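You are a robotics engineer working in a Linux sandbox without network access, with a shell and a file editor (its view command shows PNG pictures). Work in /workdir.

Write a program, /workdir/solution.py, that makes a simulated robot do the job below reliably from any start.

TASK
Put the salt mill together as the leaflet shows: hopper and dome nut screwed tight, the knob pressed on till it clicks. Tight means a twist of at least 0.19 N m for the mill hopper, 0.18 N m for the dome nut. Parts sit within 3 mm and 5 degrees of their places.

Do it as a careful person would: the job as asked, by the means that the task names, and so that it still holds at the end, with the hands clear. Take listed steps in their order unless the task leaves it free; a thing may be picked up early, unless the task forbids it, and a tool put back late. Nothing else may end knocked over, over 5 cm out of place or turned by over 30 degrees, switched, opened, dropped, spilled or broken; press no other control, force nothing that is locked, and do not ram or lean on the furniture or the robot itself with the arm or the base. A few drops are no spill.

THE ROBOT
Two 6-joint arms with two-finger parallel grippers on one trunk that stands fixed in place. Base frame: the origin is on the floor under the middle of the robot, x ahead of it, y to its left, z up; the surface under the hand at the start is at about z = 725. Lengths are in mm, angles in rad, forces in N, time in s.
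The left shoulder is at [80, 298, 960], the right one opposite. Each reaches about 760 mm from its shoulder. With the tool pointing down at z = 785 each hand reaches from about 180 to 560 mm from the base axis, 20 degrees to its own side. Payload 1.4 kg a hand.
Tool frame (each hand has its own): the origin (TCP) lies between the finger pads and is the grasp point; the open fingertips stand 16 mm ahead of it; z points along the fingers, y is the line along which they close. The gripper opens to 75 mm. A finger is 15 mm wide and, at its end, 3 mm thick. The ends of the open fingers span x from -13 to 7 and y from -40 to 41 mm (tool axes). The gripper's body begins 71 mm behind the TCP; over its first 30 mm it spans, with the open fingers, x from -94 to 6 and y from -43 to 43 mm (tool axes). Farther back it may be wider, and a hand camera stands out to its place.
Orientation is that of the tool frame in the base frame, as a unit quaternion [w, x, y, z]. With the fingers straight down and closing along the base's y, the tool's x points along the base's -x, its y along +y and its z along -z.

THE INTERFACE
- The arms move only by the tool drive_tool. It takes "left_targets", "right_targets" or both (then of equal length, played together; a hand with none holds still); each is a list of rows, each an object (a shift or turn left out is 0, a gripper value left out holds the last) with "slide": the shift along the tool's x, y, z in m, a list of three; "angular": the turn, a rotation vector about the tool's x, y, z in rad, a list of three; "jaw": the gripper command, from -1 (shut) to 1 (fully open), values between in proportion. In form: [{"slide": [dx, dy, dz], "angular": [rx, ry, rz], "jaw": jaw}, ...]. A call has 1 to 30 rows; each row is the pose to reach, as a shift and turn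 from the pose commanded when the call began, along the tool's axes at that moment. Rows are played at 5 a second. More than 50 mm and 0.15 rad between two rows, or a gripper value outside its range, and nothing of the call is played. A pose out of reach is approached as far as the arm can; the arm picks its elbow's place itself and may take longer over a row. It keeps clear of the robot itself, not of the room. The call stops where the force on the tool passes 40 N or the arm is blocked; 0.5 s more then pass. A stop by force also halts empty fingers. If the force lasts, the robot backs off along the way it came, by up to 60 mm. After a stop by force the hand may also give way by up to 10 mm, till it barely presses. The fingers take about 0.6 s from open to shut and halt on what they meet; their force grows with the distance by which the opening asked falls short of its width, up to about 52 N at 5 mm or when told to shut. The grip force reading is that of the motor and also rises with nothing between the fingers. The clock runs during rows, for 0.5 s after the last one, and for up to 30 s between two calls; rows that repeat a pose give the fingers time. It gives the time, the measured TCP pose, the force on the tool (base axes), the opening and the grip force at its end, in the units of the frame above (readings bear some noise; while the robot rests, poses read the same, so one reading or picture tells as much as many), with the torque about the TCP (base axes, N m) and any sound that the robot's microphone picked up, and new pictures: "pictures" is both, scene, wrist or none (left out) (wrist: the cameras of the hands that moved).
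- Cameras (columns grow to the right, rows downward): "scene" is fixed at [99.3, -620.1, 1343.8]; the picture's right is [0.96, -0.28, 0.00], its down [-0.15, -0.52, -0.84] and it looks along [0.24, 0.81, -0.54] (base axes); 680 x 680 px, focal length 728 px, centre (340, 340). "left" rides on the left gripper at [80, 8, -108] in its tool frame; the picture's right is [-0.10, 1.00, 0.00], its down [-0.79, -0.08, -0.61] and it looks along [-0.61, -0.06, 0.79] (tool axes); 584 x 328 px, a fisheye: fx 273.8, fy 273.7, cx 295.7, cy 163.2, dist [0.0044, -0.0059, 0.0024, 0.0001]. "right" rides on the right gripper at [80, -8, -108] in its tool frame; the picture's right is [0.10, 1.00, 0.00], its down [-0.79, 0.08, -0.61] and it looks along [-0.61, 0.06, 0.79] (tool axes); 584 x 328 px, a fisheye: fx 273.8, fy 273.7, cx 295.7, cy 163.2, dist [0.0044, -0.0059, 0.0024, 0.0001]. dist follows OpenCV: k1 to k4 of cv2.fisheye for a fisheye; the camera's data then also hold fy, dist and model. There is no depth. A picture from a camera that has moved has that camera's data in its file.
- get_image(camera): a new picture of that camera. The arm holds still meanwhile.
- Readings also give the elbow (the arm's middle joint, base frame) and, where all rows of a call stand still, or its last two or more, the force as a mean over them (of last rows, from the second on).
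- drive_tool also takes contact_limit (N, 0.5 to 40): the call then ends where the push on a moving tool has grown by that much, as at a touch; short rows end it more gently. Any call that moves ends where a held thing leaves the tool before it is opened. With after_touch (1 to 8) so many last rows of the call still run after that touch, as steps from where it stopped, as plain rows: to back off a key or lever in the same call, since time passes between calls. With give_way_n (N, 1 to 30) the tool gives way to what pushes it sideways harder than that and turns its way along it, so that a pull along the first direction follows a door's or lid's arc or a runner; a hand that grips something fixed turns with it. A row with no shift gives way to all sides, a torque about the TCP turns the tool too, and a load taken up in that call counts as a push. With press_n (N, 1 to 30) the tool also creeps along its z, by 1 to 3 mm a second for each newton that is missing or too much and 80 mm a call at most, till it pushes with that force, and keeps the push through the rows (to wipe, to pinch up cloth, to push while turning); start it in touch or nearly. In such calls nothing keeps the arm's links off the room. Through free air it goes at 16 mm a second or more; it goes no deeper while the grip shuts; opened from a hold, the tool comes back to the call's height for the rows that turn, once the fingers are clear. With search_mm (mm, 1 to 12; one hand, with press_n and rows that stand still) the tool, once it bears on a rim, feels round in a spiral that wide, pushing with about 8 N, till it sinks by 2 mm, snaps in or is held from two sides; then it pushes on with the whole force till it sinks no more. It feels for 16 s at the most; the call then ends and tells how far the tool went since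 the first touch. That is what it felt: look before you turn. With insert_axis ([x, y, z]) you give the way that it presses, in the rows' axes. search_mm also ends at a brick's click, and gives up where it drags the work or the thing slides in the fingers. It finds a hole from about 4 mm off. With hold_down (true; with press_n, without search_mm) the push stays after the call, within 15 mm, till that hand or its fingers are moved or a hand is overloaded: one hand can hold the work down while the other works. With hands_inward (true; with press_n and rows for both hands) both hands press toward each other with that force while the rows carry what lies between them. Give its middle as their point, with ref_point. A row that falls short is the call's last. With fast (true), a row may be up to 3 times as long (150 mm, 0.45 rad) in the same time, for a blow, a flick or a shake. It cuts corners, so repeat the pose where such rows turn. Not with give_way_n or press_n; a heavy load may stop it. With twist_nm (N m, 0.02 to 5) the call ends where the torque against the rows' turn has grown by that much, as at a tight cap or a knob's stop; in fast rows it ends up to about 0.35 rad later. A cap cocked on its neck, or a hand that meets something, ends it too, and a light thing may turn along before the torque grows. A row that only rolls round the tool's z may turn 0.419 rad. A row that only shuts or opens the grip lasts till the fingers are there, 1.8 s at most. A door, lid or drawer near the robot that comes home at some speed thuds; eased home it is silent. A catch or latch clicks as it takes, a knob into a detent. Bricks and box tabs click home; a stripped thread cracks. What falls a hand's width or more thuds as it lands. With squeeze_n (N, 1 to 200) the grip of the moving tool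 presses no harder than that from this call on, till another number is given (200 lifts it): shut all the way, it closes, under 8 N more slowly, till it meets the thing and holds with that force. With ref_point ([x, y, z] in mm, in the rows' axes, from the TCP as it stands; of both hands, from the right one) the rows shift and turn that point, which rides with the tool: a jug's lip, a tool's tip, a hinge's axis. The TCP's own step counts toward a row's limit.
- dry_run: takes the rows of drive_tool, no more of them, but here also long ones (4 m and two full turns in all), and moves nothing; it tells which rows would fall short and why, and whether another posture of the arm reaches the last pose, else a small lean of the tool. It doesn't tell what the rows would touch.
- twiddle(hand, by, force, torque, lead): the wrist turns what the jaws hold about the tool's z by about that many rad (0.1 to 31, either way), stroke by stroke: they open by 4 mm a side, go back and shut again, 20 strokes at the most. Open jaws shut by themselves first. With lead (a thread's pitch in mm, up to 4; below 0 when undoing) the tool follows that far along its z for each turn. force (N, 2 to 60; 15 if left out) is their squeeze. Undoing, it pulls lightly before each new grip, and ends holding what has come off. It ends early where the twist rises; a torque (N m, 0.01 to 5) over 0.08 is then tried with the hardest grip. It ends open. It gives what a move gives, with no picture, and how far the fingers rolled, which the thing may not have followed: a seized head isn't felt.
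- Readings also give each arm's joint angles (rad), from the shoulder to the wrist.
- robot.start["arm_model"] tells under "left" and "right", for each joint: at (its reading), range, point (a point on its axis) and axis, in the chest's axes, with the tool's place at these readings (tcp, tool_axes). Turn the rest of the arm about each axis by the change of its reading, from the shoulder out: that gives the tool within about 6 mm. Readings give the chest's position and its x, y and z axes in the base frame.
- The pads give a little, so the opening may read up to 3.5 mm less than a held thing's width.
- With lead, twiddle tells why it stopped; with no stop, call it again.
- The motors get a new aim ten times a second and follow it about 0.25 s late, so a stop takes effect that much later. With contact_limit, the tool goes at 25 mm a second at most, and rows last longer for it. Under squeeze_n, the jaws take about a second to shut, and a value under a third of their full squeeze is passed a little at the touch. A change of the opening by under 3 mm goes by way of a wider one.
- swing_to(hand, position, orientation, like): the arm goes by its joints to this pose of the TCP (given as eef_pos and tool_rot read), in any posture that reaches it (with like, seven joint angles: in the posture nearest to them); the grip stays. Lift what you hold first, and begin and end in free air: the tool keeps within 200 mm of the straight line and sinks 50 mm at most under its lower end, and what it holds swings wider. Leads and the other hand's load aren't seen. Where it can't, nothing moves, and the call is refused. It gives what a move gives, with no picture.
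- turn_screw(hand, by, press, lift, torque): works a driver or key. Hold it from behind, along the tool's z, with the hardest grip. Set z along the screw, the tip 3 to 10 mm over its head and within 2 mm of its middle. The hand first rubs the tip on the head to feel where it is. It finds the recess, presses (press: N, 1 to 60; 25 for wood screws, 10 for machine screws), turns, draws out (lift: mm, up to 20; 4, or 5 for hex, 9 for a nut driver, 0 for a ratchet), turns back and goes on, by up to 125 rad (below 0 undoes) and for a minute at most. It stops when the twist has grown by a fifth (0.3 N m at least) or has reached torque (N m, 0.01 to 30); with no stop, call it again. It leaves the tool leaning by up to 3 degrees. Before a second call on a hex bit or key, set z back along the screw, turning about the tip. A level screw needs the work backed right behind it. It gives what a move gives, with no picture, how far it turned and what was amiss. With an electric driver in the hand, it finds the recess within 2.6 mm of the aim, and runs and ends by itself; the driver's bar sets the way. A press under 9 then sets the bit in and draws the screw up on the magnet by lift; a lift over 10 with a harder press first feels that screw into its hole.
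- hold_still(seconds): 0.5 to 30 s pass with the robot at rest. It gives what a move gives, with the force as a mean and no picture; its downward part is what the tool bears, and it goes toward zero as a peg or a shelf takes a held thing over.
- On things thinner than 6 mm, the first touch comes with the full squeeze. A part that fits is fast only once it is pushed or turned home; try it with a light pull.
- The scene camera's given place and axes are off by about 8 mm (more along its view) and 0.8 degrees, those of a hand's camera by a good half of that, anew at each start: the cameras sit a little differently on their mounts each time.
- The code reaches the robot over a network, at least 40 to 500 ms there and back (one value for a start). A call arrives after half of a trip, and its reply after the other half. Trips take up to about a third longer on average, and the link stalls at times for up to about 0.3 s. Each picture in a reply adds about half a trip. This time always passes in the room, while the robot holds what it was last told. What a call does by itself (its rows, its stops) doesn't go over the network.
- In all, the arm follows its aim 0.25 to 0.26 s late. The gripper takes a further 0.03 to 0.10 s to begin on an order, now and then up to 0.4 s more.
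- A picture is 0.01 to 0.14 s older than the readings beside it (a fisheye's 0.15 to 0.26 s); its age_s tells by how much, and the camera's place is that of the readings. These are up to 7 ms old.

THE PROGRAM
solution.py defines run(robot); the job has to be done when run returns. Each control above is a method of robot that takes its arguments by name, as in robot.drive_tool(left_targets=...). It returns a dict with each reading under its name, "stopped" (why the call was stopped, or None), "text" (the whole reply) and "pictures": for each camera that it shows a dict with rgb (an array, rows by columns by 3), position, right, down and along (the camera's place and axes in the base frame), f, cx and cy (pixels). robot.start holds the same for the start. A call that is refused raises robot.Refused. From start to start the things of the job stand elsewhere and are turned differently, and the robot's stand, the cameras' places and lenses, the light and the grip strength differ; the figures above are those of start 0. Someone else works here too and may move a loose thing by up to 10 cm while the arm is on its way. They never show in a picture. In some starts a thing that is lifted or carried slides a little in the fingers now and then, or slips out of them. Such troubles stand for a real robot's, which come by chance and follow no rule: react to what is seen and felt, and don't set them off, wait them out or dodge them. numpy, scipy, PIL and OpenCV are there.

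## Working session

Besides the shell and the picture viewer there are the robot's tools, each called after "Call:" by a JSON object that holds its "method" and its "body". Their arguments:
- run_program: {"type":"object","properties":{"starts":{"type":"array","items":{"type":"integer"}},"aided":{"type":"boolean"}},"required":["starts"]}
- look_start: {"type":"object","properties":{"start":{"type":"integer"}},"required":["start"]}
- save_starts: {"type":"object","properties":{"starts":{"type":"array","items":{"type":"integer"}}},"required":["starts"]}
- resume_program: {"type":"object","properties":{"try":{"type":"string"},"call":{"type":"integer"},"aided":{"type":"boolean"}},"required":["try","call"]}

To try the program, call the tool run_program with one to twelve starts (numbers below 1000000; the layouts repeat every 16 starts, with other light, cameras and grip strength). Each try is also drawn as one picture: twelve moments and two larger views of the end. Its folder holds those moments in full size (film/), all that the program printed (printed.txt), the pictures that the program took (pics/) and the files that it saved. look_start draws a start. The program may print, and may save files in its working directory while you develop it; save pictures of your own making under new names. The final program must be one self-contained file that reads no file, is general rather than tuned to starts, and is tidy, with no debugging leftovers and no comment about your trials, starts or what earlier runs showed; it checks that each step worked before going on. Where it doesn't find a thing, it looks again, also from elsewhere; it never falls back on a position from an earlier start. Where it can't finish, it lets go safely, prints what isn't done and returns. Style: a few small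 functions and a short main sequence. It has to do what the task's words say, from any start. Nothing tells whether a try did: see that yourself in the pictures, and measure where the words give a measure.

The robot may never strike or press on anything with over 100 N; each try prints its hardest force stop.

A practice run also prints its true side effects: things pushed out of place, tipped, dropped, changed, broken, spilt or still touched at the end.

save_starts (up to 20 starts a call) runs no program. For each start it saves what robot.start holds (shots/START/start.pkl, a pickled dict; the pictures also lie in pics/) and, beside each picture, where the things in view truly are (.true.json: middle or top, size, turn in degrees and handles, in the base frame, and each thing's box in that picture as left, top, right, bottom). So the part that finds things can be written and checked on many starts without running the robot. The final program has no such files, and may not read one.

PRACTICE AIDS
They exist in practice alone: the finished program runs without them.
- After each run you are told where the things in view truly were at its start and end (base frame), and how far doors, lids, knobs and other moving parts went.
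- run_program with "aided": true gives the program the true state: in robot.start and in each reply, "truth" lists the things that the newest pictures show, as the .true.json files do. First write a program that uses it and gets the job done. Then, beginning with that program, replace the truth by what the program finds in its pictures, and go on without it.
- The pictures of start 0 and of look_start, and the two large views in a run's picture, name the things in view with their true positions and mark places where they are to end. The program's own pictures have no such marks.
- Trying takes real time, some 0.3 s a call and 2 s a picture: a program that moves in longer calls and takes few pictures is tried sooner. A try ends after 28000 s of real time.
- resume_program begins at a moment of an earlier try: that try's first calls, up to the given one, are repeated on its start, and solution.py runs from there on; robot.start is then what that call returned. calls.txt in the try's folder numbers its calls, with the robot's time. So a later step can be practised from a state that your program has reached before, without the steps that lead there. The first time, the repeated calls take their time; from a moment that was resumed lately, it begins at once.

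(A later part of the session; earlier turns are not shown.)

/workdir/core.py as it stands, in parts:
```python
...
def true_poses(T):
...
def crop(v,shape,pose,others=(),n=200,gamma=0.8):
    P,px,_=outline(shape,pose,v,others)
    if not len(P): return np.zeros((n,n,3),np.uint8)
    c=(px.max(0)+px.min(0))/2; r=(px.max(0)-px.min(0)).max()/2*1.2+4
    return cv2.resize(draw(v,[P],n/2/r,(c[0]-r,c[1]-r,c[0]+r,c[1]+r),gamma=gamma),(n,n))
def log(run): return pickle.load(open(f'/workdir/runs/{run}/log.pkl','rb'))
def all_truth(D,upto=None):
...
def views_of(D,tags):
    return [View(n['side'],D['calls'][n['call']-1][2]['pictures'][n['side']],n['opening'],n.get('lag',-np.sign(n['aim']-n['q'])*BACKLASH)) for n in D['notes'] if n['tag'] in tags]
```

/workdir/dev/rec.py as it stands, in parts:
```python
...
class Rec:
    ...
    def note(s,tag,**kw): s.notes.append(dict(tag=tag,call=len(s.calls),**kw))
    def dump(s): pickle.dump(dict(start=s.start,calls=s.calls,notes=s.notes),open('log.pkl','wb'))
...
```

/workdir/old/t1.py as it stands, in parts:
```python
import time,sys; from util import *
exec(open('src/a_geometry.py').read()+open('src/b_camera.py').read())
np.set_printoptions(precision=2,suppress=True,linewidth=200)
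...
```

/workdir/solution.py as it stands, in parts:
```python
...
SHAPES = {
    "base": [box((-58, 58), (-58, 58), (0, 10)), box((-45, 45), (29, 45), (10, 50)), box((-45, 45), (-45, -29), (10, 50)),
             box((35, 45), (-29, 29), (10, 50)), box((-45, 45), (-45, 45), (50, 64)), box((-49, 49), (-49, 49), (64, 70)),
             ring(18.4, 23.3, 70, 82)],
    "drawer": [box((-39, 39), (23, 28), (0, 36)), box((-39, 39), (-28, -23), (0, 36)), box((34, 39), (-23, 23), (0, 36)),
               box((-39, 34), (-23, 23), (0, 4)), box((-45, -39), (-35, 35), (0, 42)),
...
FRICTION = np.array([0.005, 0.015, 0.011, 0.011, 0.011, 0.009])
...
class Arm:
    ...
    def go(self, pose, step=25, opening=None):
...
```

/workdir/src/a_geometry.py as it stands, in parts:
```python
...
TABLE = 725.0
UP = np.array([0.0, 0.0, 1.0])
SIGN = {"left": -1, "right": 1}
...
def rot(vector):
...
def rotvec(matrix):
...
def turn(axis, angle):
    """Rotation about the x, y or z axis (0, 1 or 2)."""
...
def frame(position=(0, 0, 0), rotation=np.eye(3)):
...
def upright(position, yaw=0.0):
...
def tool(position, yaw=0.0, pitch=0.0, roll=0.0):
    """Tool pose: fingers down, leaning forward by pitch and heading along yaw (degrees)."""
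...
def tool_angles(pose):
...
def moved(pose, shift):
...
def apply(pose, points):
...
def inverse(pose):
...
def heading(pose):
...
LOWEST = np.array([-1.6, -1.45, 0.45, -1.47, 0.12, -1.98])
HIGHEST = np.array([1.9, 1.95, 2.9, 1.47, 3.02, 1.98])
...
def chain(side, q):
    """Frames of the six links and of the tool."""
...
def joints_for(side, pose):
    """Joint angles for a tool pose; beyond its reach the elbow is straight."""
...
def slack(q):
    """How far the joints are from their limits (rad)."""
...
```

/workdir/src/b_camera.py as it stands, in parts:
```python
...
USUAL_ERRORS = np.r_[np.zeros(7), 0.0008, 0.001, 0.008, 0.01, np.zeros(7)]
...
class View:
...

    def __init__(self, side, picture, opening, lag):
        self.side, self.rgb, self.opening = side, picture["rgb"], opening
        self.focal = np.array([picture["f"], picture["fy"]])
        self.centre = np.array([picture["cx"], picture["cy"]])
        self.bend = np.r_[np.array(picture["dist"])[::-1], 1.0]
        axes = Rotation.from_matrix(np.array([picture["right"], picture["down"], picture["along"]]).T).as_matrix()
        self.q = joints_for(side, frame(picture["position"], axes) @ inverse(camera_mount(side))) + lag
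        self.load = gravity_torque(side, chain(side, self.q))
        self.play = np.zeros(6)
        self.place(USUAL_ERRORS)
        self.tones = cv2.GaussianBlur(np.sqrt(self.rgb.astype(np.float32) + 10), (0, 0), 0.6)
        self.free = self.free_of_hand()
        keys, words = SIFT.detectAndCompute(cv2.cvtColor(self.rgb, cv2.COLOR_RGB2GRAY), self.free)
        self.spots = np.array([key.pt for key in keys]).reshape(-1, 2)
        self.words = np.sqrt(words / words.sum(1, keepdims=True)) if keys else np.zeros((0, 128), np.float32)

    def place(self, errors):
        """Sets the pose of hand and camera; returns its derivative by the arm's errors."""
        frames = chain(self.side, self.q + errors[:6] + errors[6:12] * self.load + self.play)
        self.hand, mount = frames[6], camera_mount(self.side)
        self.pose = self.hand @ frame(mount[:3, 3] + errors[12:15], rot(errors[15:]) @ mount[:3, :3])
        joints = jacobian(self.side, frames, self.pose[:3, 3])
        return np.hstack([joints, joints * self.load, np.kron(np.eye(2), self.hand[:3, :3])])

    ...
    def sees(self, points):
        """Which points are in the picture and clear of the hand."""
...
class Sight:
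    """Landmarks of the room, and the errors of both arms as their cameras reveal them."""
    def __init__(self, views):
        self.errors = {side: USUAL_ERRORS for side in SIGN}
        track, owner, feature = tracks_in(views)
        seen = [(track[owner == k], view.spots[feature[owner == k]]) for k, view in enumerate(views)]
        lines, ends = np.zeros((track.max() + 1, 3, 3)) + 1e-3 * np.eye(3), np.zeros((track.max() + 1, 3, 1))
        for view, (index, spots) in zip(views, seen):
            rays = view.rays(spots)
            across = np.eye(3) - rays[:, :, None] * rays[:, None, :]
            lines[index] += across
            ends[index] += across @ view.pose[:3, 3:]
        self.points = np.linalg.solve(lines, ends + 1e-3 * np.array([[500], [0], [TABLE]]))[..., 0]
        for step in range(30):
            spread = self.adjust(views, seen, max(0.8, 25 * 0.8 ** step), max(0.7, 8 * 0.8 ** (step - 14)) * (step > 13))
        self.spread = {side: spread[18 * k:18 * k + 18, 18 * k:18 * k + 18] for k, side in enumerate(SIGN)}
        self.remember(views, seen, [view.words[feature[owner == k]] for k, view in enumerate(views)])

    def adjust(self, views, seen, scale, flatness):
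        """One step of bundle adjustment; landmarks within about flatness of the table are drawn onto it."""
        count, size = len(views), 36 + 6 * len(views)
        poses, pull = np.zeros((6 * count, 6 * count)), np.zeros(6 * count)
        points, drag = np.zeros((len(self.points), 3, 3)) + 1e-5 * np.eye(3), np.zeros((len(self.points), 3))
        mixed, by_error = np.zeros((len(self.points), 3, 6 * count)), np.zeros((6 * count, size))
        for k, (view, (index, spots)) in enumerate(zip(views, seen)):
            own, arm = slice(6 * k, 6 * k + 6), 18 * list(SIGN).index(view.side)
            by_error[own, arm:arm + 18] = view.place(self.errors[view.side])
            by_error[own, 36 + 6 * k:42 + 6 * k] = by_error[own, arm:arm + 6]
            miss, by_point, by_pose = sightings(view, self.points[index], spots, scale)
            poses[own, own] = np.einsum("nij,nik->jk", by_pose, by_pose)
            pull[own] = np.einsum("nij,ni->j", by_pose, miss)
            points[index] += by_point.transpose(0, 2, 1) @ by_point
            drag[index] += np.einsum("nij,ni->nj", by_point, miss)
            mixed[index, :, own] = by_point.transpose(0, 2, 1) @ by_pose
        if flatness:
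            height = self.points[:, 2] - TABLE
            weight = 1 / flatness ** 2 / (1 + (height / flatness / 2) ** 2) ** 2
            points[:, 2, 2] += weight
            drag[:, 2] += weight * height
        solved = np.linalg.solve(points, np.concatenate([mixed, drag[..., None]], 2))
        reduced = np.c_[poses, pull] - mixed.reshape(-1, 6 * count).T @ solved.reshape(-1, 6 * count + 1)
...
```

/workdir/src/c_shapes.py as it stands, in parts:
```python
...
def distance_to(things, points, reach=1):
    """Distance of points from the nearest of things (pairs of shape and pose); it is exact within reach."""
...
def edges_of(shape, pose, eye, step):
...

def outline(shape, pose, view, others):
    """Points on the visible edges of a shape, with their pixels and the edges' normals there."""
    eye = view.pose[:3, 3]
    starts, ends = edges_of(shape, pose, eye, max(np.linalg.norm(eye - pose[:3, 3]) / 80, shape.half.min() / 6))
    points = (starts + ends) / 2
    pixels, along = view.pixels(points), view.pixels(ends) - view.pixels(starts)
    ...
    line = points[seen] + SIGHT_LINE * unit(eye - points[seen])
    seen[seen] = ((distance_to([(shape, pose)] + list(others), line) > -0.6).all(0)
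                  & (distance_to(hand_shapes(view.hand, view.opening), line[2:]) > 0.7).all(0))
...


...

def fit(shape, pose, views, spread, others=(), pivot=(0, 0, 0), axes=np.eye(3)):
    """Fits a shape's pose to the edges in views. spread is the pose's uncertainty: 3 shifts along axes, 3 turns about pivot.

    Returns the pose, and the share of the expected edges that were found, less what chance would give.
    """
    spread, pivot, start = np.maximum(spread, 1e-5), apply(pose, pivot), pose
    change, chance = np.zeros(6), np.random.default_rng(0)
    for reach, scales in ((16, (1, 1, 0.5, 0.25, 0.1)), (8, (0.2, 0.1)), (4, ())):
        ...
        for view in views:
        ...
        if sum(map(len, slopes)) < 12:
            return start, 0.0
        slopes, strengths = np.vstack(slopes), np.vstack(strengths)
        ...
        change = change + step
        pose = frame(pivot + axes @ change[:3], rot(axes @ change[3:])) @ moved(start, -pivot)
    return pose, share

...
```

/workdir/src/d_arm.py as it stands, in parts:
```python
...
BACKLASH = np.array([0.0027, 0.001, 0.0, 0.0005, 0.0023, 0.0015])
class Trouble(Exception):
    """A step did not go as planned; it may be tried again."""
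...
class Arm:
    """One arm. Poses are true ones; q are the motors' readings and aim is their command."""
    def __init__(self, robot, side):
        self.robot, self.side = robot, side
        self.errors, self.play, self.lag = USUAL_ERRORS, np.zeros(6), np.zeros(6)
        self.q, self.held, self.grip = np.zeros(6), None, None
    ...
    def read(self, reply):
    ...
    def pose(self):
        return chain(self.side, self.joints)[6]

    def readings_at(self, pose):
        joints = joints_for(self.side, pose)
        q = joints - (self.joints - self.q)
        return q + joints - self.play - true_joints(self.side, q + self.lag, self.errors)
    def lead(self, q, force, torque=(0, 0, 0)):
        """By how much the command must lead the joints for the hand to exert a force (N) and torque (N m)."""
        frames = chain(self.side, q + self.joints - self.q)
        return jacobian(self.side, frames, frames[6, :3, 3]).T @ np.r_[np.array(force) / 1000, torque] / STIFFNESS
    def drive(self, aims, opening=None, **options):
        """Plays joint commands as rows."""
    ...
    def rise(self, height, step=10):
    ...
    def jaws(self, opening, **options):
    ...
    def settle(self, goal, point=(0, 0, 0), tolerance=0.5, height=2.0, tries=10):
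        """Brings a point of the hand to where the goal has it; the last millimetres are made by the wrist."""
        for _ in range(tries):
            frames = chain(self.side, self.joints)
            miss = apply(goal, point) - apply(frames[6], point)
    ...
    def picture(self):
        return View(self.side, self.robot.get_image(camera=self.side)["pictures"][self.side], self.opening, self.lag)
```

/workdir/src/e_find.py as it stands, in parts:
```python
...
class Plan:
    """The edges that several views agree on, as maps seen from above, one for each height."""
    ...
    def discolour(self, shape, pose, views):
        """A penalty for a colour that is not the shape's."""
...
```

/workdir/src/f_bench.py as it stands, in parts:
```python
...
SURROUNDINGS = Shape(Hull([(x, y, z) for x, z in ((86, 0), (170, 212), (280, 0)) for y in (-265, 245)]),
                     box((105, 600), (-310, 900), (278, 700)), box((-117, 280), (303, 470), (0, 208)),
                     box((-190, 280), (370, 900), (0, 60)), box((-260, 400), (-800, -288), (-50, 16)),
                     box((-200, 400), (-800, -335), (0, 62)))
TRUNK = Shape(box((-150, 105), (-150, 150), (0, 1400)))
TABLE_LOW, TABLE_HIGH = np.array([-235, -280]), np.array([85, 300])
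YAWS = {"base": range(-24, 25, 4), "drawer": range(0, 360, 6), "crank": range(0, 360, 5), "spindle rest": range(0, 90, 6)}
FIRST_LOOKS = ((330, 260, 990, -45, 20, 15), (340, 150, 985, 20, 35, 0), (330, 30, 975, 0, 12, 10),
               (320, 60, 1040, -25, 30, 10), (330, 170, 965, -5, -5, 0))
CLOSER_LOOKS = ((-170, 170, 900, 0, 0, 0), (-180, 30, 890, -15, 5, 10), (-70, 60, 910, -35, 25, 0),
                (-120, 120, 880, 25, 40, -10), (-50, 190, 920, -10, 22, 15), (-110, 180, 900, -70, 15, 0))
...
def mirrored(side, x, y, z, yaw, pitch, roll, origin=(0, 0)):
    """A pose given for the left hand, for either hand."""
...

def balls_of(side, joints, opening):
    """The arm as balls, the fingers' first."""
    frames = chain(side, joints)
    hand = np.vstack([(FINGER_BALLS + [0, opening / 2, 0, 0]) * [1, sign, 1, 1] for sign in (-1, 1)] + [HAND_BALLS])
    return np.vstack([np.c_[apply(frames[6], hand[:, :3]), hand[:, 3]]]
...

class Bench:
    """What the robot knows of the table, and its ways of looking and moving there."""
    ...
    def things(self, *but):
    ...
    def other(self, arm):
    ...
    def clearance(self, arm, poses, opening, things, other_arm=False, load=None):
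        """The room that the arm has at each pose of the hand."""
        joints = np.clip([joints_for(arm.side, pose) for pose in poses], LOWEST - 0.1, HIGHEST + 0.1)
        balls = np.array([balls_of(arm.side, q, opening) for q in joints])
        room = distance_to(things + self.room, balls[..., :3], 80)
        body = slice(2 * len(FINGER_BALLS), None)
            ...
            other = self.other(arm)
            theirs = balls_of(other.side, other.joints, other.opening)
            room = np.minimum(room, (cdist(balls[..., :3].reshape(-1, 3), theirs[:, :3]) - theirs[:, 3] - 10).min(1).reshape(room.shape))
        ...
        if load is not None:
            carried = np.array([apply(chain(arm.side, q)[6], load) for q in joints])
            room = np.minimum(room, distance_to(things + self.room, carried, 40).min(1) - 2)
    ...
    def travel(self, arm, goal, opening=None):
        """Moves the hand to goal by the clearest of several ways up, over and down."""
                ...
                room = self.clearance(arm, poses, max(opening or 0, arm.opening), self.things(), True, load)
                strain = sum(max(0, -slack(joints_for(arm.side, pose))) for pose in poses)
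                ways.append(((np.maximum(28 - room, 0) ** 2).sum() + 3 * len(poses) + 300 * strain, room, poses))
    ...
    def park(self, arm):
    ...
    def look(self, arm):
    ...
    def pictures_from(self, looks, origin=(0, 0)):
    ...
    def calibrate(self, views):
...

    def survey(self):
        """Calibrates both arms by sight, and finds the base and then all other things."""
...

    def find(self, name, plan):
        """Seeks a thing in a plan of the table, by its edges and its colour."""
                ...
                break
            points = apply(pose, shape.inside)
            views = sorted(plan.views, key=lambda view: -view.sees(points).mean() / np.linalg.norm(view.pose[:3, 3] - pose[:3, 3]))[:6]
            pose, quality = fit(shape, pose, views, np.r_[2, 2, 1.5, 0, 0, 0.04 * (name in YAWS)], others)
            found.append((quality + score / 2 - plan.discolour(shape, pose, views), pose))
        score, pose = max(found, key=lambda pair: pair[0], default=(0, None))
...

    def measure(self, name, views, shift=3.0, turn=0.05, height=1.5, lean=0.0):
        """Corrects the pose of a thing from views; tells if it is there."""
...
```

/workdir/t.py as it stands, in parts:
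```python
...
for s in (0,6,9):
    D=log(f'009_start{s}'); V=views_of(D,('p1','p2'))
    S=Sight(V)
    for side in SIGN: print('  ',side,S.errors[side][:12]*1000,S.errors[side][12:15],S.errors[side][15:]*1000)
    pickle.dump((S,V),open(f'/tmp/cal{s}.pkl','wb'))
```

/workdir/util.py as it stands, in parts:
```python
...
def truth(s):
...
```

View /workdir/v/a.png

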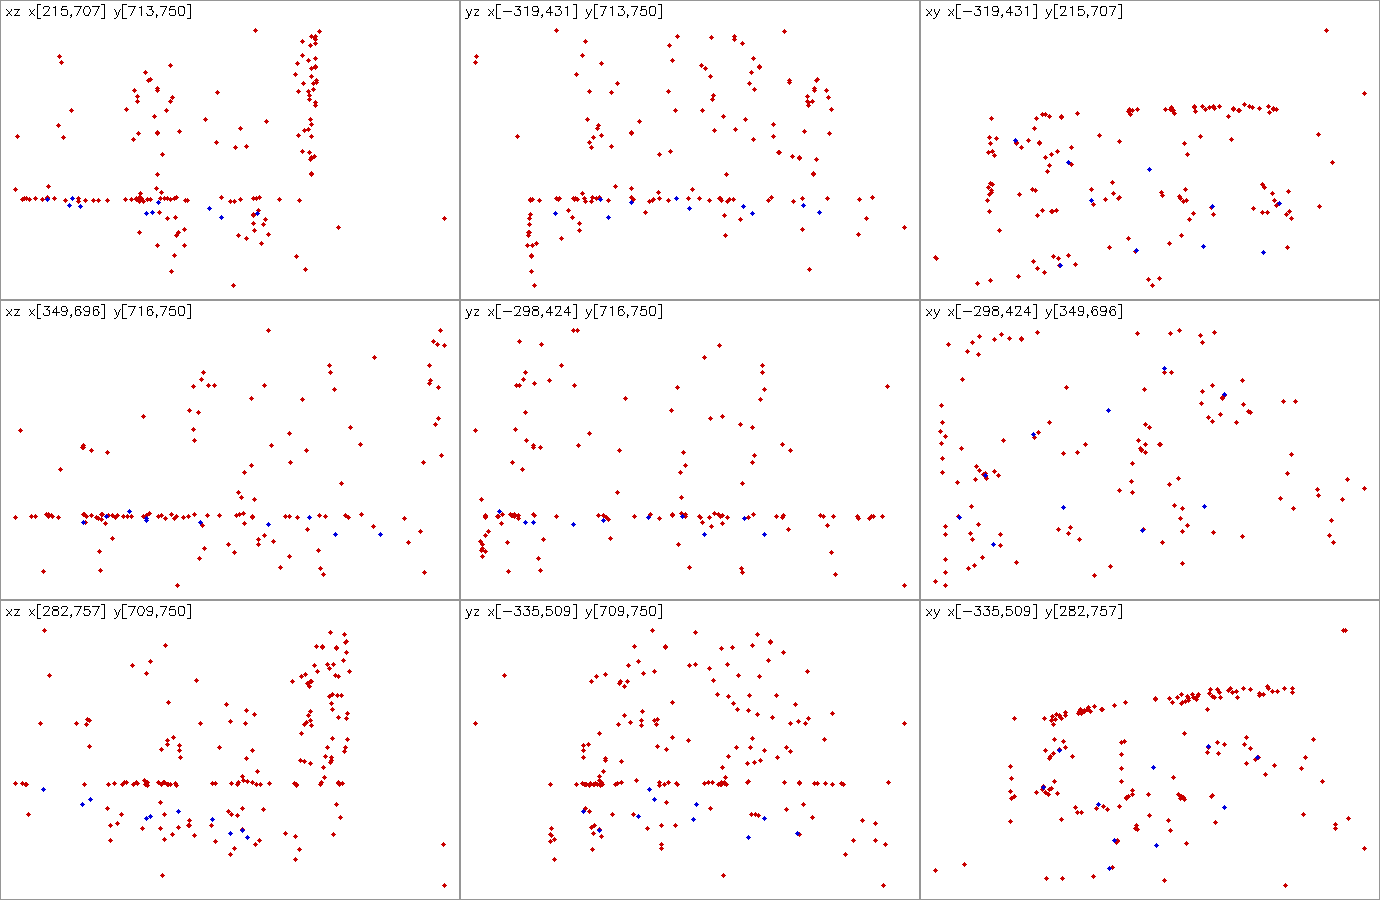

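```bash
cd /workdir; python3 - <<'EOF'
s=open('src/b_camera.py').read()
s=s.replace('''        for step in range(30):
            spread = self.adjust(views, seen, max(0.8, 25 * 0.8 ** step), max(0.7, 8 * 0.8 ** (step - 14)) * (step > 13))
''','''        for step in range(22):
            spread = self.adjust(views, seen, max(0.8, 25 * 0.78 ** step))
''')
s=s.replace('''    def adjust(self, views, seen, scale, flatness):
        """One step of bundle adjustment; landmarks within about flatness of the table are drawn onto it."""''','''    def adjust(self, views, seen, scale):
        """One step of bundle adjustment."""''')
a=s.index('        if flatness:'); b=s.index('        solved = np.linalg')
s=s[:a]+s[b:]
open('src/b_camera.py','w').write(s)
EOF
cat > t2.py <<'EOF'
from core import *
for s in (0,6,9):
    D=log(f'009_start{s}'); V=views_of(D,('p1','p2')); T=true_poses(all_truth(D))
    b=Bench.__new__(Bench); b.poses={}; t=time.time(); S=Sight(V)
    for side in SIGN: print('  ',side,S.errors[side][:12]*1000,S.errors[side][12:15],S.errors[side][15:]*1000)
    o=T['base'][:2,3]; plan=Plan(V,o+TABLE_LOW-15,o+TABLE_HIGH); b.poses={}
    for n in SHAPES: b.find(n,plan)
    G=b.poses
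    F=np.array([p[:3,3] for n,p in G.items() if n!='spindle']); c=np.linalg.lstsq(np.c_[F[:,:2]-o,np.ones(len(F))],F[:,2]-725,rcond=None)[0]; print(len(G),c*[1000,1000,1],F[:,2]-725-np.c_[F[:,:2]-o,np.ones(len(F))]@c)
    E=np.array([(p-T[n])[:2,3] for n,p in G.items() if n!='spindle']); print((np.linalg.lstsq(np.c_[F[:,:2]-o,np.ones(len(F))],E,rcond=None)[0]*[[1000],[1000],[1]]).T.ravel())
    pickle.dump((S,V),open(f'/tmp/cal{s}.pkl','wb')); pickle.dump(b.poses,open(f'/tmp/poses{s}.pkl','wb'))
EOF
python3 t2.py
```

```text
   left [  3.29  -2.03   2.68  40.02   3.76 -60.6    0.     0.83   0.87   7.6   10.11  -0.  ] [-4.09 -1.02  2.43] [ 6.19 -4.89  0.85]
   right [17.53 -1.68 -0.8  34.43 50.89 95.11  0.    0.91  1.29  7.88 11.45 -0.  ] [ 2.19  3.18 -3.23] [ 4.77 -2.98  0.04]
11 [-12.33  -2.45  -1.59] [ 0.68 -0.21 -0.05 -0.8  -0.38 -0.26  0.69 -0.05  0.42 -0.03]
[  2.34  -0.5  -13.23   1.55  -1.79   1.14]
   left [25.63 -5.54 -2.81 27.13 16.24 24.13  0.    0.78  0.78  7.77 10.01 -0.  ] [-6.46 -1.52  0.59] [-2.76 -8.03  0.12]
   right [-25.41   1.66   2.    66.82 -12.08 -47.61   0.     0.64   1.19  10.92   9.59  -0.  ] [-1.92  7.39  0.27] [ 1.73 -1.27 -2.5 ]
11 [-7.24  2.66 -1.1 ] [ 1.28 -0.09  0.39 -0.09 -0.54 -0.85  0.05 -0.5  -0.31  0.65]
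[  3.52  19.37 -13.35 -24.63   0.79 -11.11]
   left [ 43.87   3.48  -2.41 -43.74  41.2    9.98   0.     0.84   0.78   5.2   10.43  -0.  ] [-6.2   2.67  1.72] [  2.66 -10.34  -0.87]
   right [-16.63   1.95   0.08  17.54  29.39 -17.54   0.     0.85   1.08   7.42  11.72   0.  ] [ 10.99   1.94 -12.1 ] [ 6.72  2.3  -0.83]
11 [-21.4   -3.13  -6.08] [ 1.07 -0.28 -0.34 -0.78 -0.18 -0.52  0.44  0.09  0.14  0.35]
[  1.77  26.93   1.56 -29.81   3.71 -11.86]
```

```bash
cd /workdir; python3 - <<'EOF'
s=open('src/b_camera.py').read()
s=s.replace('def __init__(self, side, picture, opening, lag):\n        self.side, self.rgb, self.opening = side, picture["rgb"], opening','def __init__(self, side, picture, opening, lag, stand):\n        self.side, self.rgb, self.opening, self.stand = side, picture["rgb"], opening, stand')
s=s.replace("frames = chain(self.side, self.q + errors[:6]","frames = self.stand @ chain(self.side, self.q + errors[:6]")
open('src/b_camera.py','w').write(s)
s=open('core.py').read()
s=s.replace("*BACKLASH))","*BACKLASH),np.eye(4))")
open('core.py','w').write(s)
s=open('src/d_arm.py').read()
s=s.replace("self.errors, self.play, self.lag = USUAL_ERRORS, np.zeros(6), np.zeros(6)","self.stand, self.errors, self.play, self.lag = np.eye(4), USUAL_ERRORS, np.zeros(6), np.zeros(6)")
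s=s.replace('''        return chain(self.side, self.joints)[6]
''','''        return self.frames(self.joints)[6]

    def frames(self, joints):
        return self.stand @ chain(self.side, joints)

    def joints_at(self, pose):
        return joints_for(self.side, inverse(self.stand) @ pose)
''')
s=s.replace("joints = joints_for(self.side, pose)\n        q = joints","joints = self.joints_at(pose)\n        q = joints")
s=s.replace("frames = chain(self.side, q + self.joints - self.q)","frames = self.frames(q + self.joints - self.q)").replace("frames = chain(self.side, self.joints)","frames = self.frames(self.joints)")
s=s.replace("self.opening, self.lag)","self.opening, self.lag, self.stand)")
open('src/d_arm.py','w').write(s)
s=open('src/f_bench.py').read()
s=s.replace('''def balls_of(side, joints, opening):
    """The arm as balls, the fingers' first."""
    frames = chain(side, joints)
''','''def balls_of(frames, opening):
    """An arm as balls, the fingers' first."""
''')
s=s.replace('''        joints = np.clip([joints_for(arm.side, pose) for pose in poses], LOWEST - 0.1, HIGHEST + 0.1)
        balls = np.array([balls_of(arm.side, q, opening) for q in joints])
''','''        postures = [arm.frames(np.clip(arm.joints_at(pose), LOWEST - 0.1, HIGHEST + 0.1)) for pose in poses]
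        balls = np.array([balls_of(frames, opening) for frames in postures])
''')
s=s.replace("balls_of(other.side, other.joints, other.opening)","balls_of(other.frames(other.joints), other.opening)")
s=s.replace("[apply(chain(arm.side, q)[6], load) for q in joints]","[apply(frames[6], load) for frames in postures]")
s=s.replace("slack(joints_for(arm.side, pose))","slack(arm.joints_at(pose))")
a=s.index('    def survey(self):'); b=s.index('    def find(self')
s=s[:a]+'''    def level(self, views):
        """Corrects the robot's stand so that the things found have their feet on the table."""
        feet = np.vstack([apply(self.poses["base"], list(product((-58, 58), (-58, 58), [0])))]
                         + [pose[:3, 3] for name, pose in self.poses.items() if name != "spindle"])
        middle = feet.mean(0)
        slope = np.linalg.lstsq(feet[:, :2] - middle[:2], feet[:, 2] - middle[2], rcond=None)[0]
        change = frame((*middle[:2], TABLE), rot([-slope[1], slope[0], 0])) @ frame(-middle)
        self.poses = {name: upright(apply(change, pose[:3, 3]), heading(pose)) for name, pose in self.poses.items()}
        self.sight.points = apply(change, self.sight.points)
        for item in views + list(self.arms.values()):
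            item.stand = change @ item.stand
        for view in views:
            view.place(self.sight.errors[view.side])

    def find_base(self, views):
        self.calibrate(views)
        if not self.find("base", Plan(views, (300, -200), (720, 300))):
            raise Trouble("the base was not found")
        self.measure("base", clearest(views, SHAPES["base"], self.poses["base"]), lean=0.015)
        self.level(views)

    def survey(self):
        """Calibrates both arms by sight, and finds the base and then all other things."""
        views = self.pictures_from(FIRST_LOOKS)
        self.find_base(views)
        self.origin = self.poses["base"][:2, 3]
        self.room.append((SURROUNDINGS, frame((*self.origin, TABLE))))
        views += self.pictures_from(CLOSER_LOOKS, self.origin)
        self.find_base(views)
        plan = Plan(views, self.origin + TABLE_LOW, self.origin + TABLE_HIGH)
        for name in list(SHAPES)[1:]:
            self.find(name, plan)
        self.level(views)

'''+s[b:]
s=s.replace('''            points = apply(pose, shape.inside)
            views = sorted(plan.views, key=lambda view: -view.sees(points).mean() / np.linalg.norm(view.pose[:3, 3] - pose[:3, 3]))[:6]
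''','''            views = clearest(plan.views, shape, pose)
''')
s=s.replace('''class Bench:''','''def clearest(views, shape, pose):
    points = apply(pose, shape.inside)
    return sorted(views, key=lambda view: -view.sees(points).mean() / np.linalg.norm(view.pose[:3, 3] - pose[:3, 3]))[:6]


class Bench:''')
open('src/f_bench.py','w').write(s)
EOF
cat > t2.py <<'EOF'
from core import *
def fake_arm(side):
    a=Arm.__new__(Arm); a.side=side; a.stand=np.eye(4); a.errors=USUAL_ERRORS; a.play=np.zeros(6); a.lag=np.zeros(6); a.held=None; a.opening=75; a.q=joints_for(side,mirrored(side,300,350,1020,0,10,0)); return a
for s in (9,0):
    D=log(f'009_start{s}'); V=views_of(D,('p1','p2')); T=true_poses(all_truth(D))
    b=Bench.__new__(Bench); b.poses={}; b.room=[]; b.arms={s:fake_arm(s) for s in SIGN}; t=time.time()
    def pf(looks,o=None):
        vs=V[:10] if o is None else V[10:]
        for v in vs: v.stand=b.arms[v.side].stand; v.place(USUAL_ERRORS)
        print(rotvec(b.arms['left'].stand[:3,:3])*1000); return vs
    b.pictures_from=pf; b.survey(); print(time.time()-t,rotvec(b.arms['left'].stand[:3,:3])*1000)
    for n,p in b.poses.items(): print(n,(p-T[n])[:3,3],end='; ')
EOF
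python3 t2.py
```

```text
[0. 0. 0.]
[-1.22 -4.94  0.  ]
33.32218408584595 [  3.53 -16.52   0.01]
base [  1.57 -11.84   0.59]; hopper [ 5.26 -9.34 -0.34]; drawer [ 1.07 -7.64 -0.07]; lid [-1.79 -9.79 -0.89]; burr ring [  3.93 -13.    -0.82]; collar [ -3.93 -13.61  -1.29]; crank [ -4.2  -11.96   0.05]; spindle rest [  6.42 -11.83  -0.52]; spindle [  7.09 -11.88   0.32]; dome nut [-0.96 -7.8   0.21]; knob [-2.11 -7.22  0.73]; [0. 0. 0.]
[-2.46  0.86  0.  ]
38.14146113395691 [ 2.05 -9.49  0.02]
base [-13.13   0.79   0.29]; hopper [-13.49  -0.26  -0.18]; drawer [-13.48   0.66   0.02]; lid [-13.92   1.18  -1.11]; burr ring [-13.8    0.16  -0.52]; collar [-14.     0.73   0.04]; crank [-13.39   2.54   0.51]; spindle rest [-13.88   0.6   -0.33]; spindle [-13.13   0.68   0.29]; dome nut [-13.46   0.87   0.53]; knob [-12.53   1.    -0.44]; 
```

```bash
cd /workdir; python3 - <<'EOF'
s=open('src/c_shapes.py').read()
s=s.replace('''def outline(shape, pose, view, others):
    """Points on the visible edges of a shape, with their pixels and the edges' normals there."""
    eye = view.pose[:3, 3]
    starts, ends = edges_of(shape, pose, eye, max(np.linalg.norm(eye - pose[:3, 3]) / 80, shape.half.min() / 6))
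''','''def outline(things, view, others):
    """Points on the visible edges of things, with their pixels and the edges' normals there."""
    eye = view.pose[:3, 3]
    starts, ends = np.hstack([edges_of(shape, pose, eye, max(np.linalg.norm(eye - pose[:3, 3]) / 90, shape.half.min() / 7))
                              for shape, pose in things])
''')
s=s.replace("distance_to([(shape, pose)] + list(others), line)","distance_to(things + others, line)")
s=s.replace('''def fit(shape, pose, views, spread, others=(), pivot=(0, 0, 0), axes=np.eye(3)):
    """Fits a shape's pose to the edges in views. spread is the pose's uncertainty: 3 shifts along axes, 3 turns about pivot.

    Returns the pose, and the share of the expected edges that were found, less what chance would give.
    """
    spread, pivot, start = np.maximum(spread, 1e-5), apply(pose, pivot), pose
''','''def fit(things, views, spread, others, pivot, axes=np.eye(3)):
    """Fits things as one body to the edges in views. spread is the uncertainty: 3 shifts along axes, 3 turns about pivot.

    Returns the body's motion, and the share of the expected edges that were found, less what chance would give.
    """
    spread, motion = np.maximum(spread, 1e-5), np.eye(4)
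''')
s=s.replace("outline(shape, pose, view, others)","outline([(shape, motion @ pose) for shape, pose in things], view, others)")
s=s.replace("            return start, 0.0","            return np.eye(4), 0.0")
s=s.replace("        pose = frame(pivot + axes @ change[:3], rot(axes @ change[3:])) @ moved(start, -pivot)\n    return pose, share","        motion = frame(pivot + axes @ change[:3], rot(axes @ change[3:])) @ frame(-pivot)\n    return motion, share")
open('src/c_shapes.py','w').write(s)
s=open('core.py').read()
s=s.replace("outline(shape,pose,v,others)","outline([(shape,pose)],v,list(others))")
open('core.py','w').write(s)
s=open('src/f_bench.py').read()
s=s.replace('''        feet = np.vstack([apply(self.poses["base"], list(product((-58, 58), (-58, 58), [0])))]
                         + [pose[:3, 3] for name, pose in self.poses.items() if name != "spindle"])
''','''        feet = np.array([pose[:3, 3] for name, pose in self.poses.items() if name != "spindle"])
''')
s=s.replace('''        self.measure("base", clearest(views, SHAPES["base"], self.poses["base"]), lean=0.015)\n''','')
s=s.replace('''            pose, quality = fit(shape, pose, views, np.r_[2, 2, 1.5, 0, 0, 0.04 * (name in YAWS)], others)
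            found.append((quality + score / 2 - plan.discolour(shape, pose, views), pose))''','''            motion, quality = fit([(shape, pose)], views, np.r_[2, 2, 2, 0, 0, 0.04 * (name in YAWS)], others, pose[:3, 3])
            found.append((quality + score / 2 - plan.discolour(shape, motion @ pose, views), motion @ pose))''')
a=s.index('    def measure(self')
s=s[:a]+'''    def measure(self, names, views, shift=3.0, height=1.2, lean=0.0, spin=0.05, along=()):
        """Corrects the pose of things, as one body, from views; things named in along go with them. Tells if they are there."""
        spread = np.r_[shift, shift, height, lean, lean, spin * (names[0] in YAWS)]
        motion, quality = fit([(SHAPES[name], self.poses[name]) for name in names], views, spread,
                              self.things(*names) + self.loads(), self.poses[names[0]][:3, 3])
        self.note("measure", names, views, motion, quality)
        if quality > 0.2:
            self.poses.update({name: motion @ self.poses[name] for name in {*names, *along}})
        return quality > 0.2

    def loads(self):
        return [(SHAPES[arm.held], arm.pose @ arm.grip) for arm in self.arms.values() if arm.held]

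    def measure_grip(self, arm, views, shift=1.5, lean=0.03):
        """Corrects the pose of the held part in the hand; tells if it is there."""
        hand = views[0].hand
        spread = np.r_[shift, 0.8, shift, 0.008, lean, 0.03 * (arm.held in YAWS)]
        motion, quality = fit([(SHAPES[arm.held], hand @ arm.grip)], views, spread, self.things(), apply(hand, (0, 0, 10)),
                              turn(2, np.radians(tool_angles(hand)[0])))
        self.note("grip", [arm.held], views, motion, quality)
        if quality > 0.15:
            arm.grip = inverse(hand) @ motion @ hand @ arm.grip
        return quality > 0.15
'''
open('src/f_bench.py','w').write(s)
EOF
cat > src/g_hands.py <<'EOF'


# ---------------------------------------------------------------- picking up and putting down

Grip = namedtuple("Grip", "point width opening lift yaws pitches")
ANY, PITCHES = range(0, 360, 15), (20, 27, 34, 41)

# Where the fingertips hold each part, its width there, the opening to come with, the hand's way up and its headings.
GRIPS = {
    "base": Grip((0, 0, 73), 47.4, 68, 30, ANY, PITCHES),
    "drawer": Grip((-22, 0, 22), 56, 75, 40, (0, 180), (27, 34)),
    "burr ring": Grip((0, 0, 10.5), 35.4, 55, 32, ANY, PITCHES),
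    "spindle": Grip((0, 0, 52), 12, 36, 35, ANY, PITCHES),
    "hopper": Grip((0, 0, 34), 57.4, 75, 40, ANY, PITCHES),
    "lid": Grip((0, 0, 12.5), 26, 46, 32, ANY, PITCHES),
    "collar": Grip((0, 0, 2.5), 33.2, 53, 30, ANY, PITCHES),
    "crank": Grip((0, 0, 2.5), 24.4, 44, 35, (-40, -20, 0, 20, 40, 140, 160, 180, 200, 220), PITCHES),
    "dome nut": Grip((0, 0, 3), 26.2, 46, 35, ANY, PITCHES),
    "knob": Grip((0, 0, 13), 29.6, 50, 40, ANY, PITCHES),
}
FINGERTIP = np.array([1.5, 0, 16])
Choice = namedtuple("Choice", "cost arm grasp goal")


def grasp_of(name, yaw, pitch):
    """The hand's pose in the part's frame."""
    return tool(GRIPS[name].point, yaw, pitch) @ frame(-FINGERTIP)


def spun(pose, yaws):
    return [pose @ upright((0, 0, 0), yaw) for yaw in np.radians(yaws)]


class Hands(Bench):
    """Picks parts up and puts them down."""

    def awkwardness(self, arm, name, hand, rise, known):
        """The cost of having the hand at a pose and rise mm above it; over 50 it cannot be done."""
        key = (arm.side, rise, *np.round(hand[:3], 1).ravel() + 0.0)
        if key not in known:
            poses = [hand, moved(hand, rise * UP)]
            joints = [arm.joints_at(pose) for pose in poses]
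            free = min(map(slack, joints))
            room = self.clearance(arm, poses, GRIPS[name].opening, self.things(name)).min() if free > 0 else 0
            known[key] = 99 if room < 2 else ((max(0, 16 - room) / 5) ** 2 + (max(0, 0.3 - free) / 0.15) ** 2
                                              + (joints[0][5] / 1.3) ** 2 + ((tool_angles(hand)[1] - 18) / 20) ** 2)
        return known[key]

    def choose(self, name, start, goals, hover=30, known=None):
        """The best arm and grasp for bringing a part from start to one of the goals."""
        grip, known, best = GRIPS[name], {} if known is None else known, Choice(50, None, None, None)
        for arm, yaw, pitch in product(self.arms.values(), grip.yaws, grip.pitches):
            grasp = grasp_of(name, yaw, pitch)
            cost = self.awkwardness(arm, name, start @ grasp, grip.lift, known)
            for goal in goals if cost < best.cost else ():
                total = cost + self.awkwardness(arm, name, moved(goal, 14 * UP) @ grasp, hover - 14, known)
                if total < best.cost:
                    best = Choice(total, arm, grasp, goal)
        return best

    def free_spots(self, name, keep_free=()):
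        """A few free places on the table for a part, the nearer the better."""
        shape, here = SHAPES[name], self.poses[name][:3, 3]
        low, high = self.origin + TABLE_LOW, self.origin + TABLE_HIGH
        spots = np.array(list(product(np.arange(low[0], high[0], 12), np.arange(low[1], high[1], 12), [TABLE])))
        room = distance_to(self.things(name) + self.room + list(keep_free), spots + 4 * UP, 150)
        room = np.minimum(room, np.minimum(spots[:, :2] - low, high - spots[:, :2]).min(1) + 12) - shape.half[:2].max()
        merit, chosen = np.minimum(room, 45) - 0.05 * np.linalg.norm(spots - here, axis=1), []
        while len(chosen) < 5 and room[merit.argmax()] > 12:
            chosen.append(spots[merit.argmax()])
            merit[np.linalg.norm(spots - chosen[-1], axis=1) < 50] = -999
        return [upright(spot) @ frame(-shape.middle * [1, 1, 0]) for spot in chosen]

    def search(self, name):
        """Finds a part that is not where it was thought to be."""
        raise Trouble(f"the {name} was not found")

    def pick(self, name, choice):
        """Grips a part that stands on the table."""
        arm, grip = choice.arm, GRIPS[name]
        self.park(self.other(arm))
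        self.travel(arm, moved(self.poses[name] @ choice.grasp, grip.lift * UP), grip.opening)
        if not self.measure([name], [self.look(arm)]):
            self.search(name)
            raise Trouble(f"the {name} had been moved")
        hand = self.poses[name] @ choice.grasp
        arm.go(moved(hand, 6 * UP), 12)
        arm.go(hand, 4)
        arm.settle(hand, FINGERTIP, 1.2, 1.5, 5)
        arm.jaws(0)
        if not grip.width - 4.5 < arm.opening < grip.width + 2:
            arm.jaws(grip.opening)
            arm.rise(grip.lift)
            raise Trouble(f"the fingers missed the {name}")
        arm.held, arm.grip = name, inverse(arm.pose) @ self.poses.pop(name)
        arm.grip[1, 3] -= apply(arm.grip, grip.point)[1]
        self.measure_grip(arm, [self.look(arm)], lean=0.005)

    def let_go(self, arm, rise=30):
        name = arm.held
        self.poses[name], arm.held = arm.pose @ arm.grip, None
        arm.drive([np.clip(arm.aim, arm.q - FRICTION / 2, arm.q + FRICTION / 2)])
        arm.jaws(min(75, arm.opening + 16))
        arm.rise(rise)
        return name

    def put_down(self, arm, goal):
        """Stands the held part on the table."""
        self.travel(arm, moved(goal, 22 * UP) @ inverse(arm.grip))
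        arm.go(moved(goal, -1.5 * UP) @ inverse(arm.grip), 6)
        name = self.let_go(arm, GRIPS[arm.held].lift)
        self.poses[name] = upright((*self.poses[name][:2, 3], TABLE), heading(self.poses[name]) * (name in YAWS))
        self.measure([name], [self.look(arm)])

    def set_aside(self, name, keep_free=(), then=()):
        """Moves a part to a free place; with then, to one from which it can be brought to one of those goals."""
        known, options, middle = {}, [], frame(SHAPES[name].middle * [1, 1, 0])
        for spot in self.free_spots(name, keep_free):
            for goal in spun(spot @ middle, range(0, 360, 30)):
                goal = goal @ inverse(middle)
                choice = self.choose(name, self.poses[name], [goal], known=known)
                further = self.choose(name, goal, then, known=known).cost if then and choice.arm else 0
                options.append((choice.cost + further, choice))
            if min(cost for cost, _ in options) < 5:
                break
        cost, choice = min(options, key=lambda option: option[0], default=(99, None))
        if choice is None or choice.arm is None:
            raise Trouble(f"there is no way to move the {name}")
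        self.pick(name, choice)
        choice.arm.rise(25)
        self.put_down(choice.arm, choice.goal)

    def clear(self, zone, but):
        """Sets aside the parts that stand in a zone."""
        for name in self.standing_in(zone, but):
            self.set_aside(name, zone)

    def standing_in(self, zone, but):
        return [name for name, pose in self.poses.items()
                if name not in but and distance_to(zone, apply(pose, SHAPES[name].inside)).min() < 0]

    def fetch(self, name, goals, hover, keep_free=()):
        """Picks a part up so that it can be brought to one of the goals; returns the arm and that goal."""
        choice = self.choose(name, self.poses[name], goals, hover)
        if choice.cost > 14:
            self.set_aside(name, keep_free, [moved(goal, (hover - 30) * UP) for goal in goals])
            choice = self.choose(name, self.poses[name], goals, hover)
        if choice.arm is None:
            raise Trouble(f"the {name} is out of reach")
        self.pick(name, choice)
        choice.arm.rise(25, 6)
        return choice.arm, choice.goal
EOF
sed -i '1i from collections import namedtuple' src/a_geometry.py
cat > t2.py <<'EOF'
from core import *
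def fake_arm(side):
    a=Arm.__new__(Arm); a.side=side; a.stand=np.eye(4); a.errors=USUAL_ERRORS; a.play=np.zeros(6); a.lag=np.zeros(6); a.held=None; a.opening=75; a.q=joints_for(side,mirrored(side,300,350,1020,0,10,0)); return a
def desc(c,start): return '-' if c.arm is None else '%s%.0f(%.0f>%.0f,p%.0f)'%(c.arm.side[0],c.cost,*[tool_angles(p@c.grasp)[0] for p in (start,c.goal)],tool_angles(c.grasp)[1])
for s in range(16):
    T=true_poses(truth(s)); b=Hands.__new__(Hands); b.poses=T; b.arms={s:fake_arm(s) for s in SIGN}; b.origin=T['base'][:2,3]
    if 'spindle rest' not in T: T['spindle']=upright((*(b.origin+[0,200]),731))
    b.room=[(TRUNK,np.eye(4)),(SURROUNDINGS,frame((*b.origin,TABLE)))]; t=time.time()
    print(s,b.origin,end=' ')
    print('drawer',desc(b.choose('drawer',T['drawer'],[T['base']@frame((-90,0,10))]),T['drawer']),end=' '); del T['drawer']
    M=upright((min(b.origin[0]-40,455),np.clip(b.origin[1],-20,20),725))
    print('base',desc(b.choose('base',T['base'],[M]),T['base']),end=' '); T['base']=M
    for n,z,h in (('burr ring',70,30),('spindle',60,45),('hopper',70,125),('lid',120,75),('collar',147,48),('crank',156,40),('dome nut',166,30),('knob',161,30)):
        G=spun(M@frame((0,-70*(n=='knob'),z)),[-90] if n=='crank' else ANY)
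        if n not in YAWS: T[n]=upright(T[n][:3,3])
        c=b.choose(n,T[n],G,h); print(n[:4],desc(c,T[n]),end=' '); T[n]=G[0]
    print('%.0fs'%(time.time()-t))
EOF
python3 t2.py
```

```text
0 [450.  55.] drawer - base r0(45>45,p20) burr l1(-15>-45,p20) spin l0(0>-45,p20) hopp l1(-30>-60,p27) lid r1(45>75,p27) coll r0(60>45,p20) cran r10(93>110,p41) dome r2(120>45,p20) knob r2(0>30,p34) 2s
1 [550. -45.] drawer r6(104>0,p27) base r0(30>30,p20) burr l1(0>-45,p20) spin l0(0>-45,p27) hopp l1(0>-45,p34) lid l0(-30>-45,p20) coll r0(-30>30,p20) cran r0(-12>70,p20) dome l0(-60>-45,p20) knob - 2s
2 [600.   5.] drawer l1(7>0,p27) base l1(-30>-30,p34) burr l1(-15>-30,p20) spin l0(0>-30,p20) hopp r10(0>45,p41) lid r0(15>45,p27) coll r5(90>45,p41) cran l9(-7>-110,p41) dome l0(-15>-30,p20) knob r0(0>30,p20) 2s
3 [500.   5.] drawer l4(0>0,p27) base l0(-30>-30,p20) burr - spin l0(0>-30,p20) hopp l0(-15>-30,p27) lid r0(30>45,p20) coll r1(15>45,p34) cran - dome r1(105>45,p20) knob r0(30>30,p20) 2s
4 [500. 155.] drawer l1(52>0,p27) base l0(-15>-15,p20) burr l2(0>-30,p34) spin l0(0>-30,p27) hopp l3(90>-30,p34) lid l0(-30>-30,p20) coll r0(60>45,p20) cran - dome l0(-75>-30,p20) knob l3(15>-45,p34) 2s
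5 [500.   5.] drawer - base l0(-30>-30,p20) burr - spin l0(0>-30,p20) hopp l3(45>-45,p34) lid r0(15>45,p20) coll r1(90>45,p20) cran r8(-90>90,p20) dome l0(-60>-30,p20) knob r2(15>30,p34) 2s
6 [600.   5.] drawer - base l1(-30>-30,p34) burr l3(-15>-30,p34) spin l0(-15>-30,p27) hopp r1(90>45,p27) lid r0(15>45,p20) coll r0(15>45,p20) cran - dome r0(15>45,p20) knob r1(75>30,p20) 1s
7 [500.  55.] drawer l1(-14>0,p27) base l0(-30>-30,p20) burr l1(-15>-30,p20) spin l0(0>-30,p20) hopp l2(75>-30,p27) lid l0(-45>-30,p20) coll l0(-105>-30,p20) cran l3(45>-70,p27) dome l0(-15>-30,p20) knob r0(30>30,p20) 2s
8 [500.   5.] drawer l1(3>0,p27) base l0(-30>-30,p20) burr l3(-45>-30,p34) spin l0(-15>-30,p20) hopp l2(30>-45,p34) lid l2(-135>-30,p20) coll r0(15>45,p20) cran l3(26>-90,p27) dome r1(15>45,p34) knob r2(-15>30,p27) 2s
9 [500. 105.] drawer - base l0(-30>-30,p20) burr l2(15>-30,p34) spin l0(0>-30,p27) hopp l0(-15>-30,p27) lid - coll r5(30>45,p34) cran r1(-30>90,p27) dome r3(0>45,p34) knob r1(105>30,p20) 2s
10 [500. 105.] drawer - base l0(-30>-30,p20) burr l1(0>-30,p20) spin l1(0>-30,p27) hopp l2(75>-30,p27) lid - coll - cran l3(42>-50,p34) dome r0(90>45,p20) knob r0(30>30,p20) 2s
11 [450. -45.] drawer - base l0(-45>-45,p20) burr l8(-60>-60,p34) spin l0(-15>-60,p27) hopp r1(75>60,p27) lid r0(15>45,p20) coll r2(-75>45,p27) cran r3(-74>110,p20) dome r1(-30>45,p20) knob r7(75>30,p41) 2s
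12 [550.   5.] drawer l1(37>0,p27) base l0(-30>-30,p27) burr l4(-15>-30,p41) spin l0(-15>-30,p20) hopp r0(45>45,p27) lid r0(15>45,p20) coll r0(30>45,p20) cran r0(61>50,p20) dome r3(15>45,p41) knob l1(-30>-45,p34) 2s
13 [450.  55.] drawer - base r0(45>45,p20) burr l2(15>-45,p34) spin l0(-15>-45,p20) hopp l3(75>-45,p34) lid l9(-60>-45,p41) coll r4(105>45,p41) cran - dome r0(30>45,p20) knob l2(-90>-45,p20) 3s
14 [550.  55.] drawer l1(-78>0,p27) base l0(-30>-30,p20) burr l2(-15>-30,p34) spin l0(0>-30,p27) hopp l3(75>-30,p34) lid r2(90>45,p34) coll r0(15>45,p27) cran l3(1>-90,p34) dome r3(30>45,p27) knob - 2s
15 [450.   5.] drawer - base r0(45>45,p20) burr l2(-30>-60,p34) spin l0(-15>-45,p20) hopp r1(105>75,p27) lid r0(30>45,p20) coll r0(0>45,p20) cran - dome r0(30>45,p20) knob r0(45>30,p20) 2s
```

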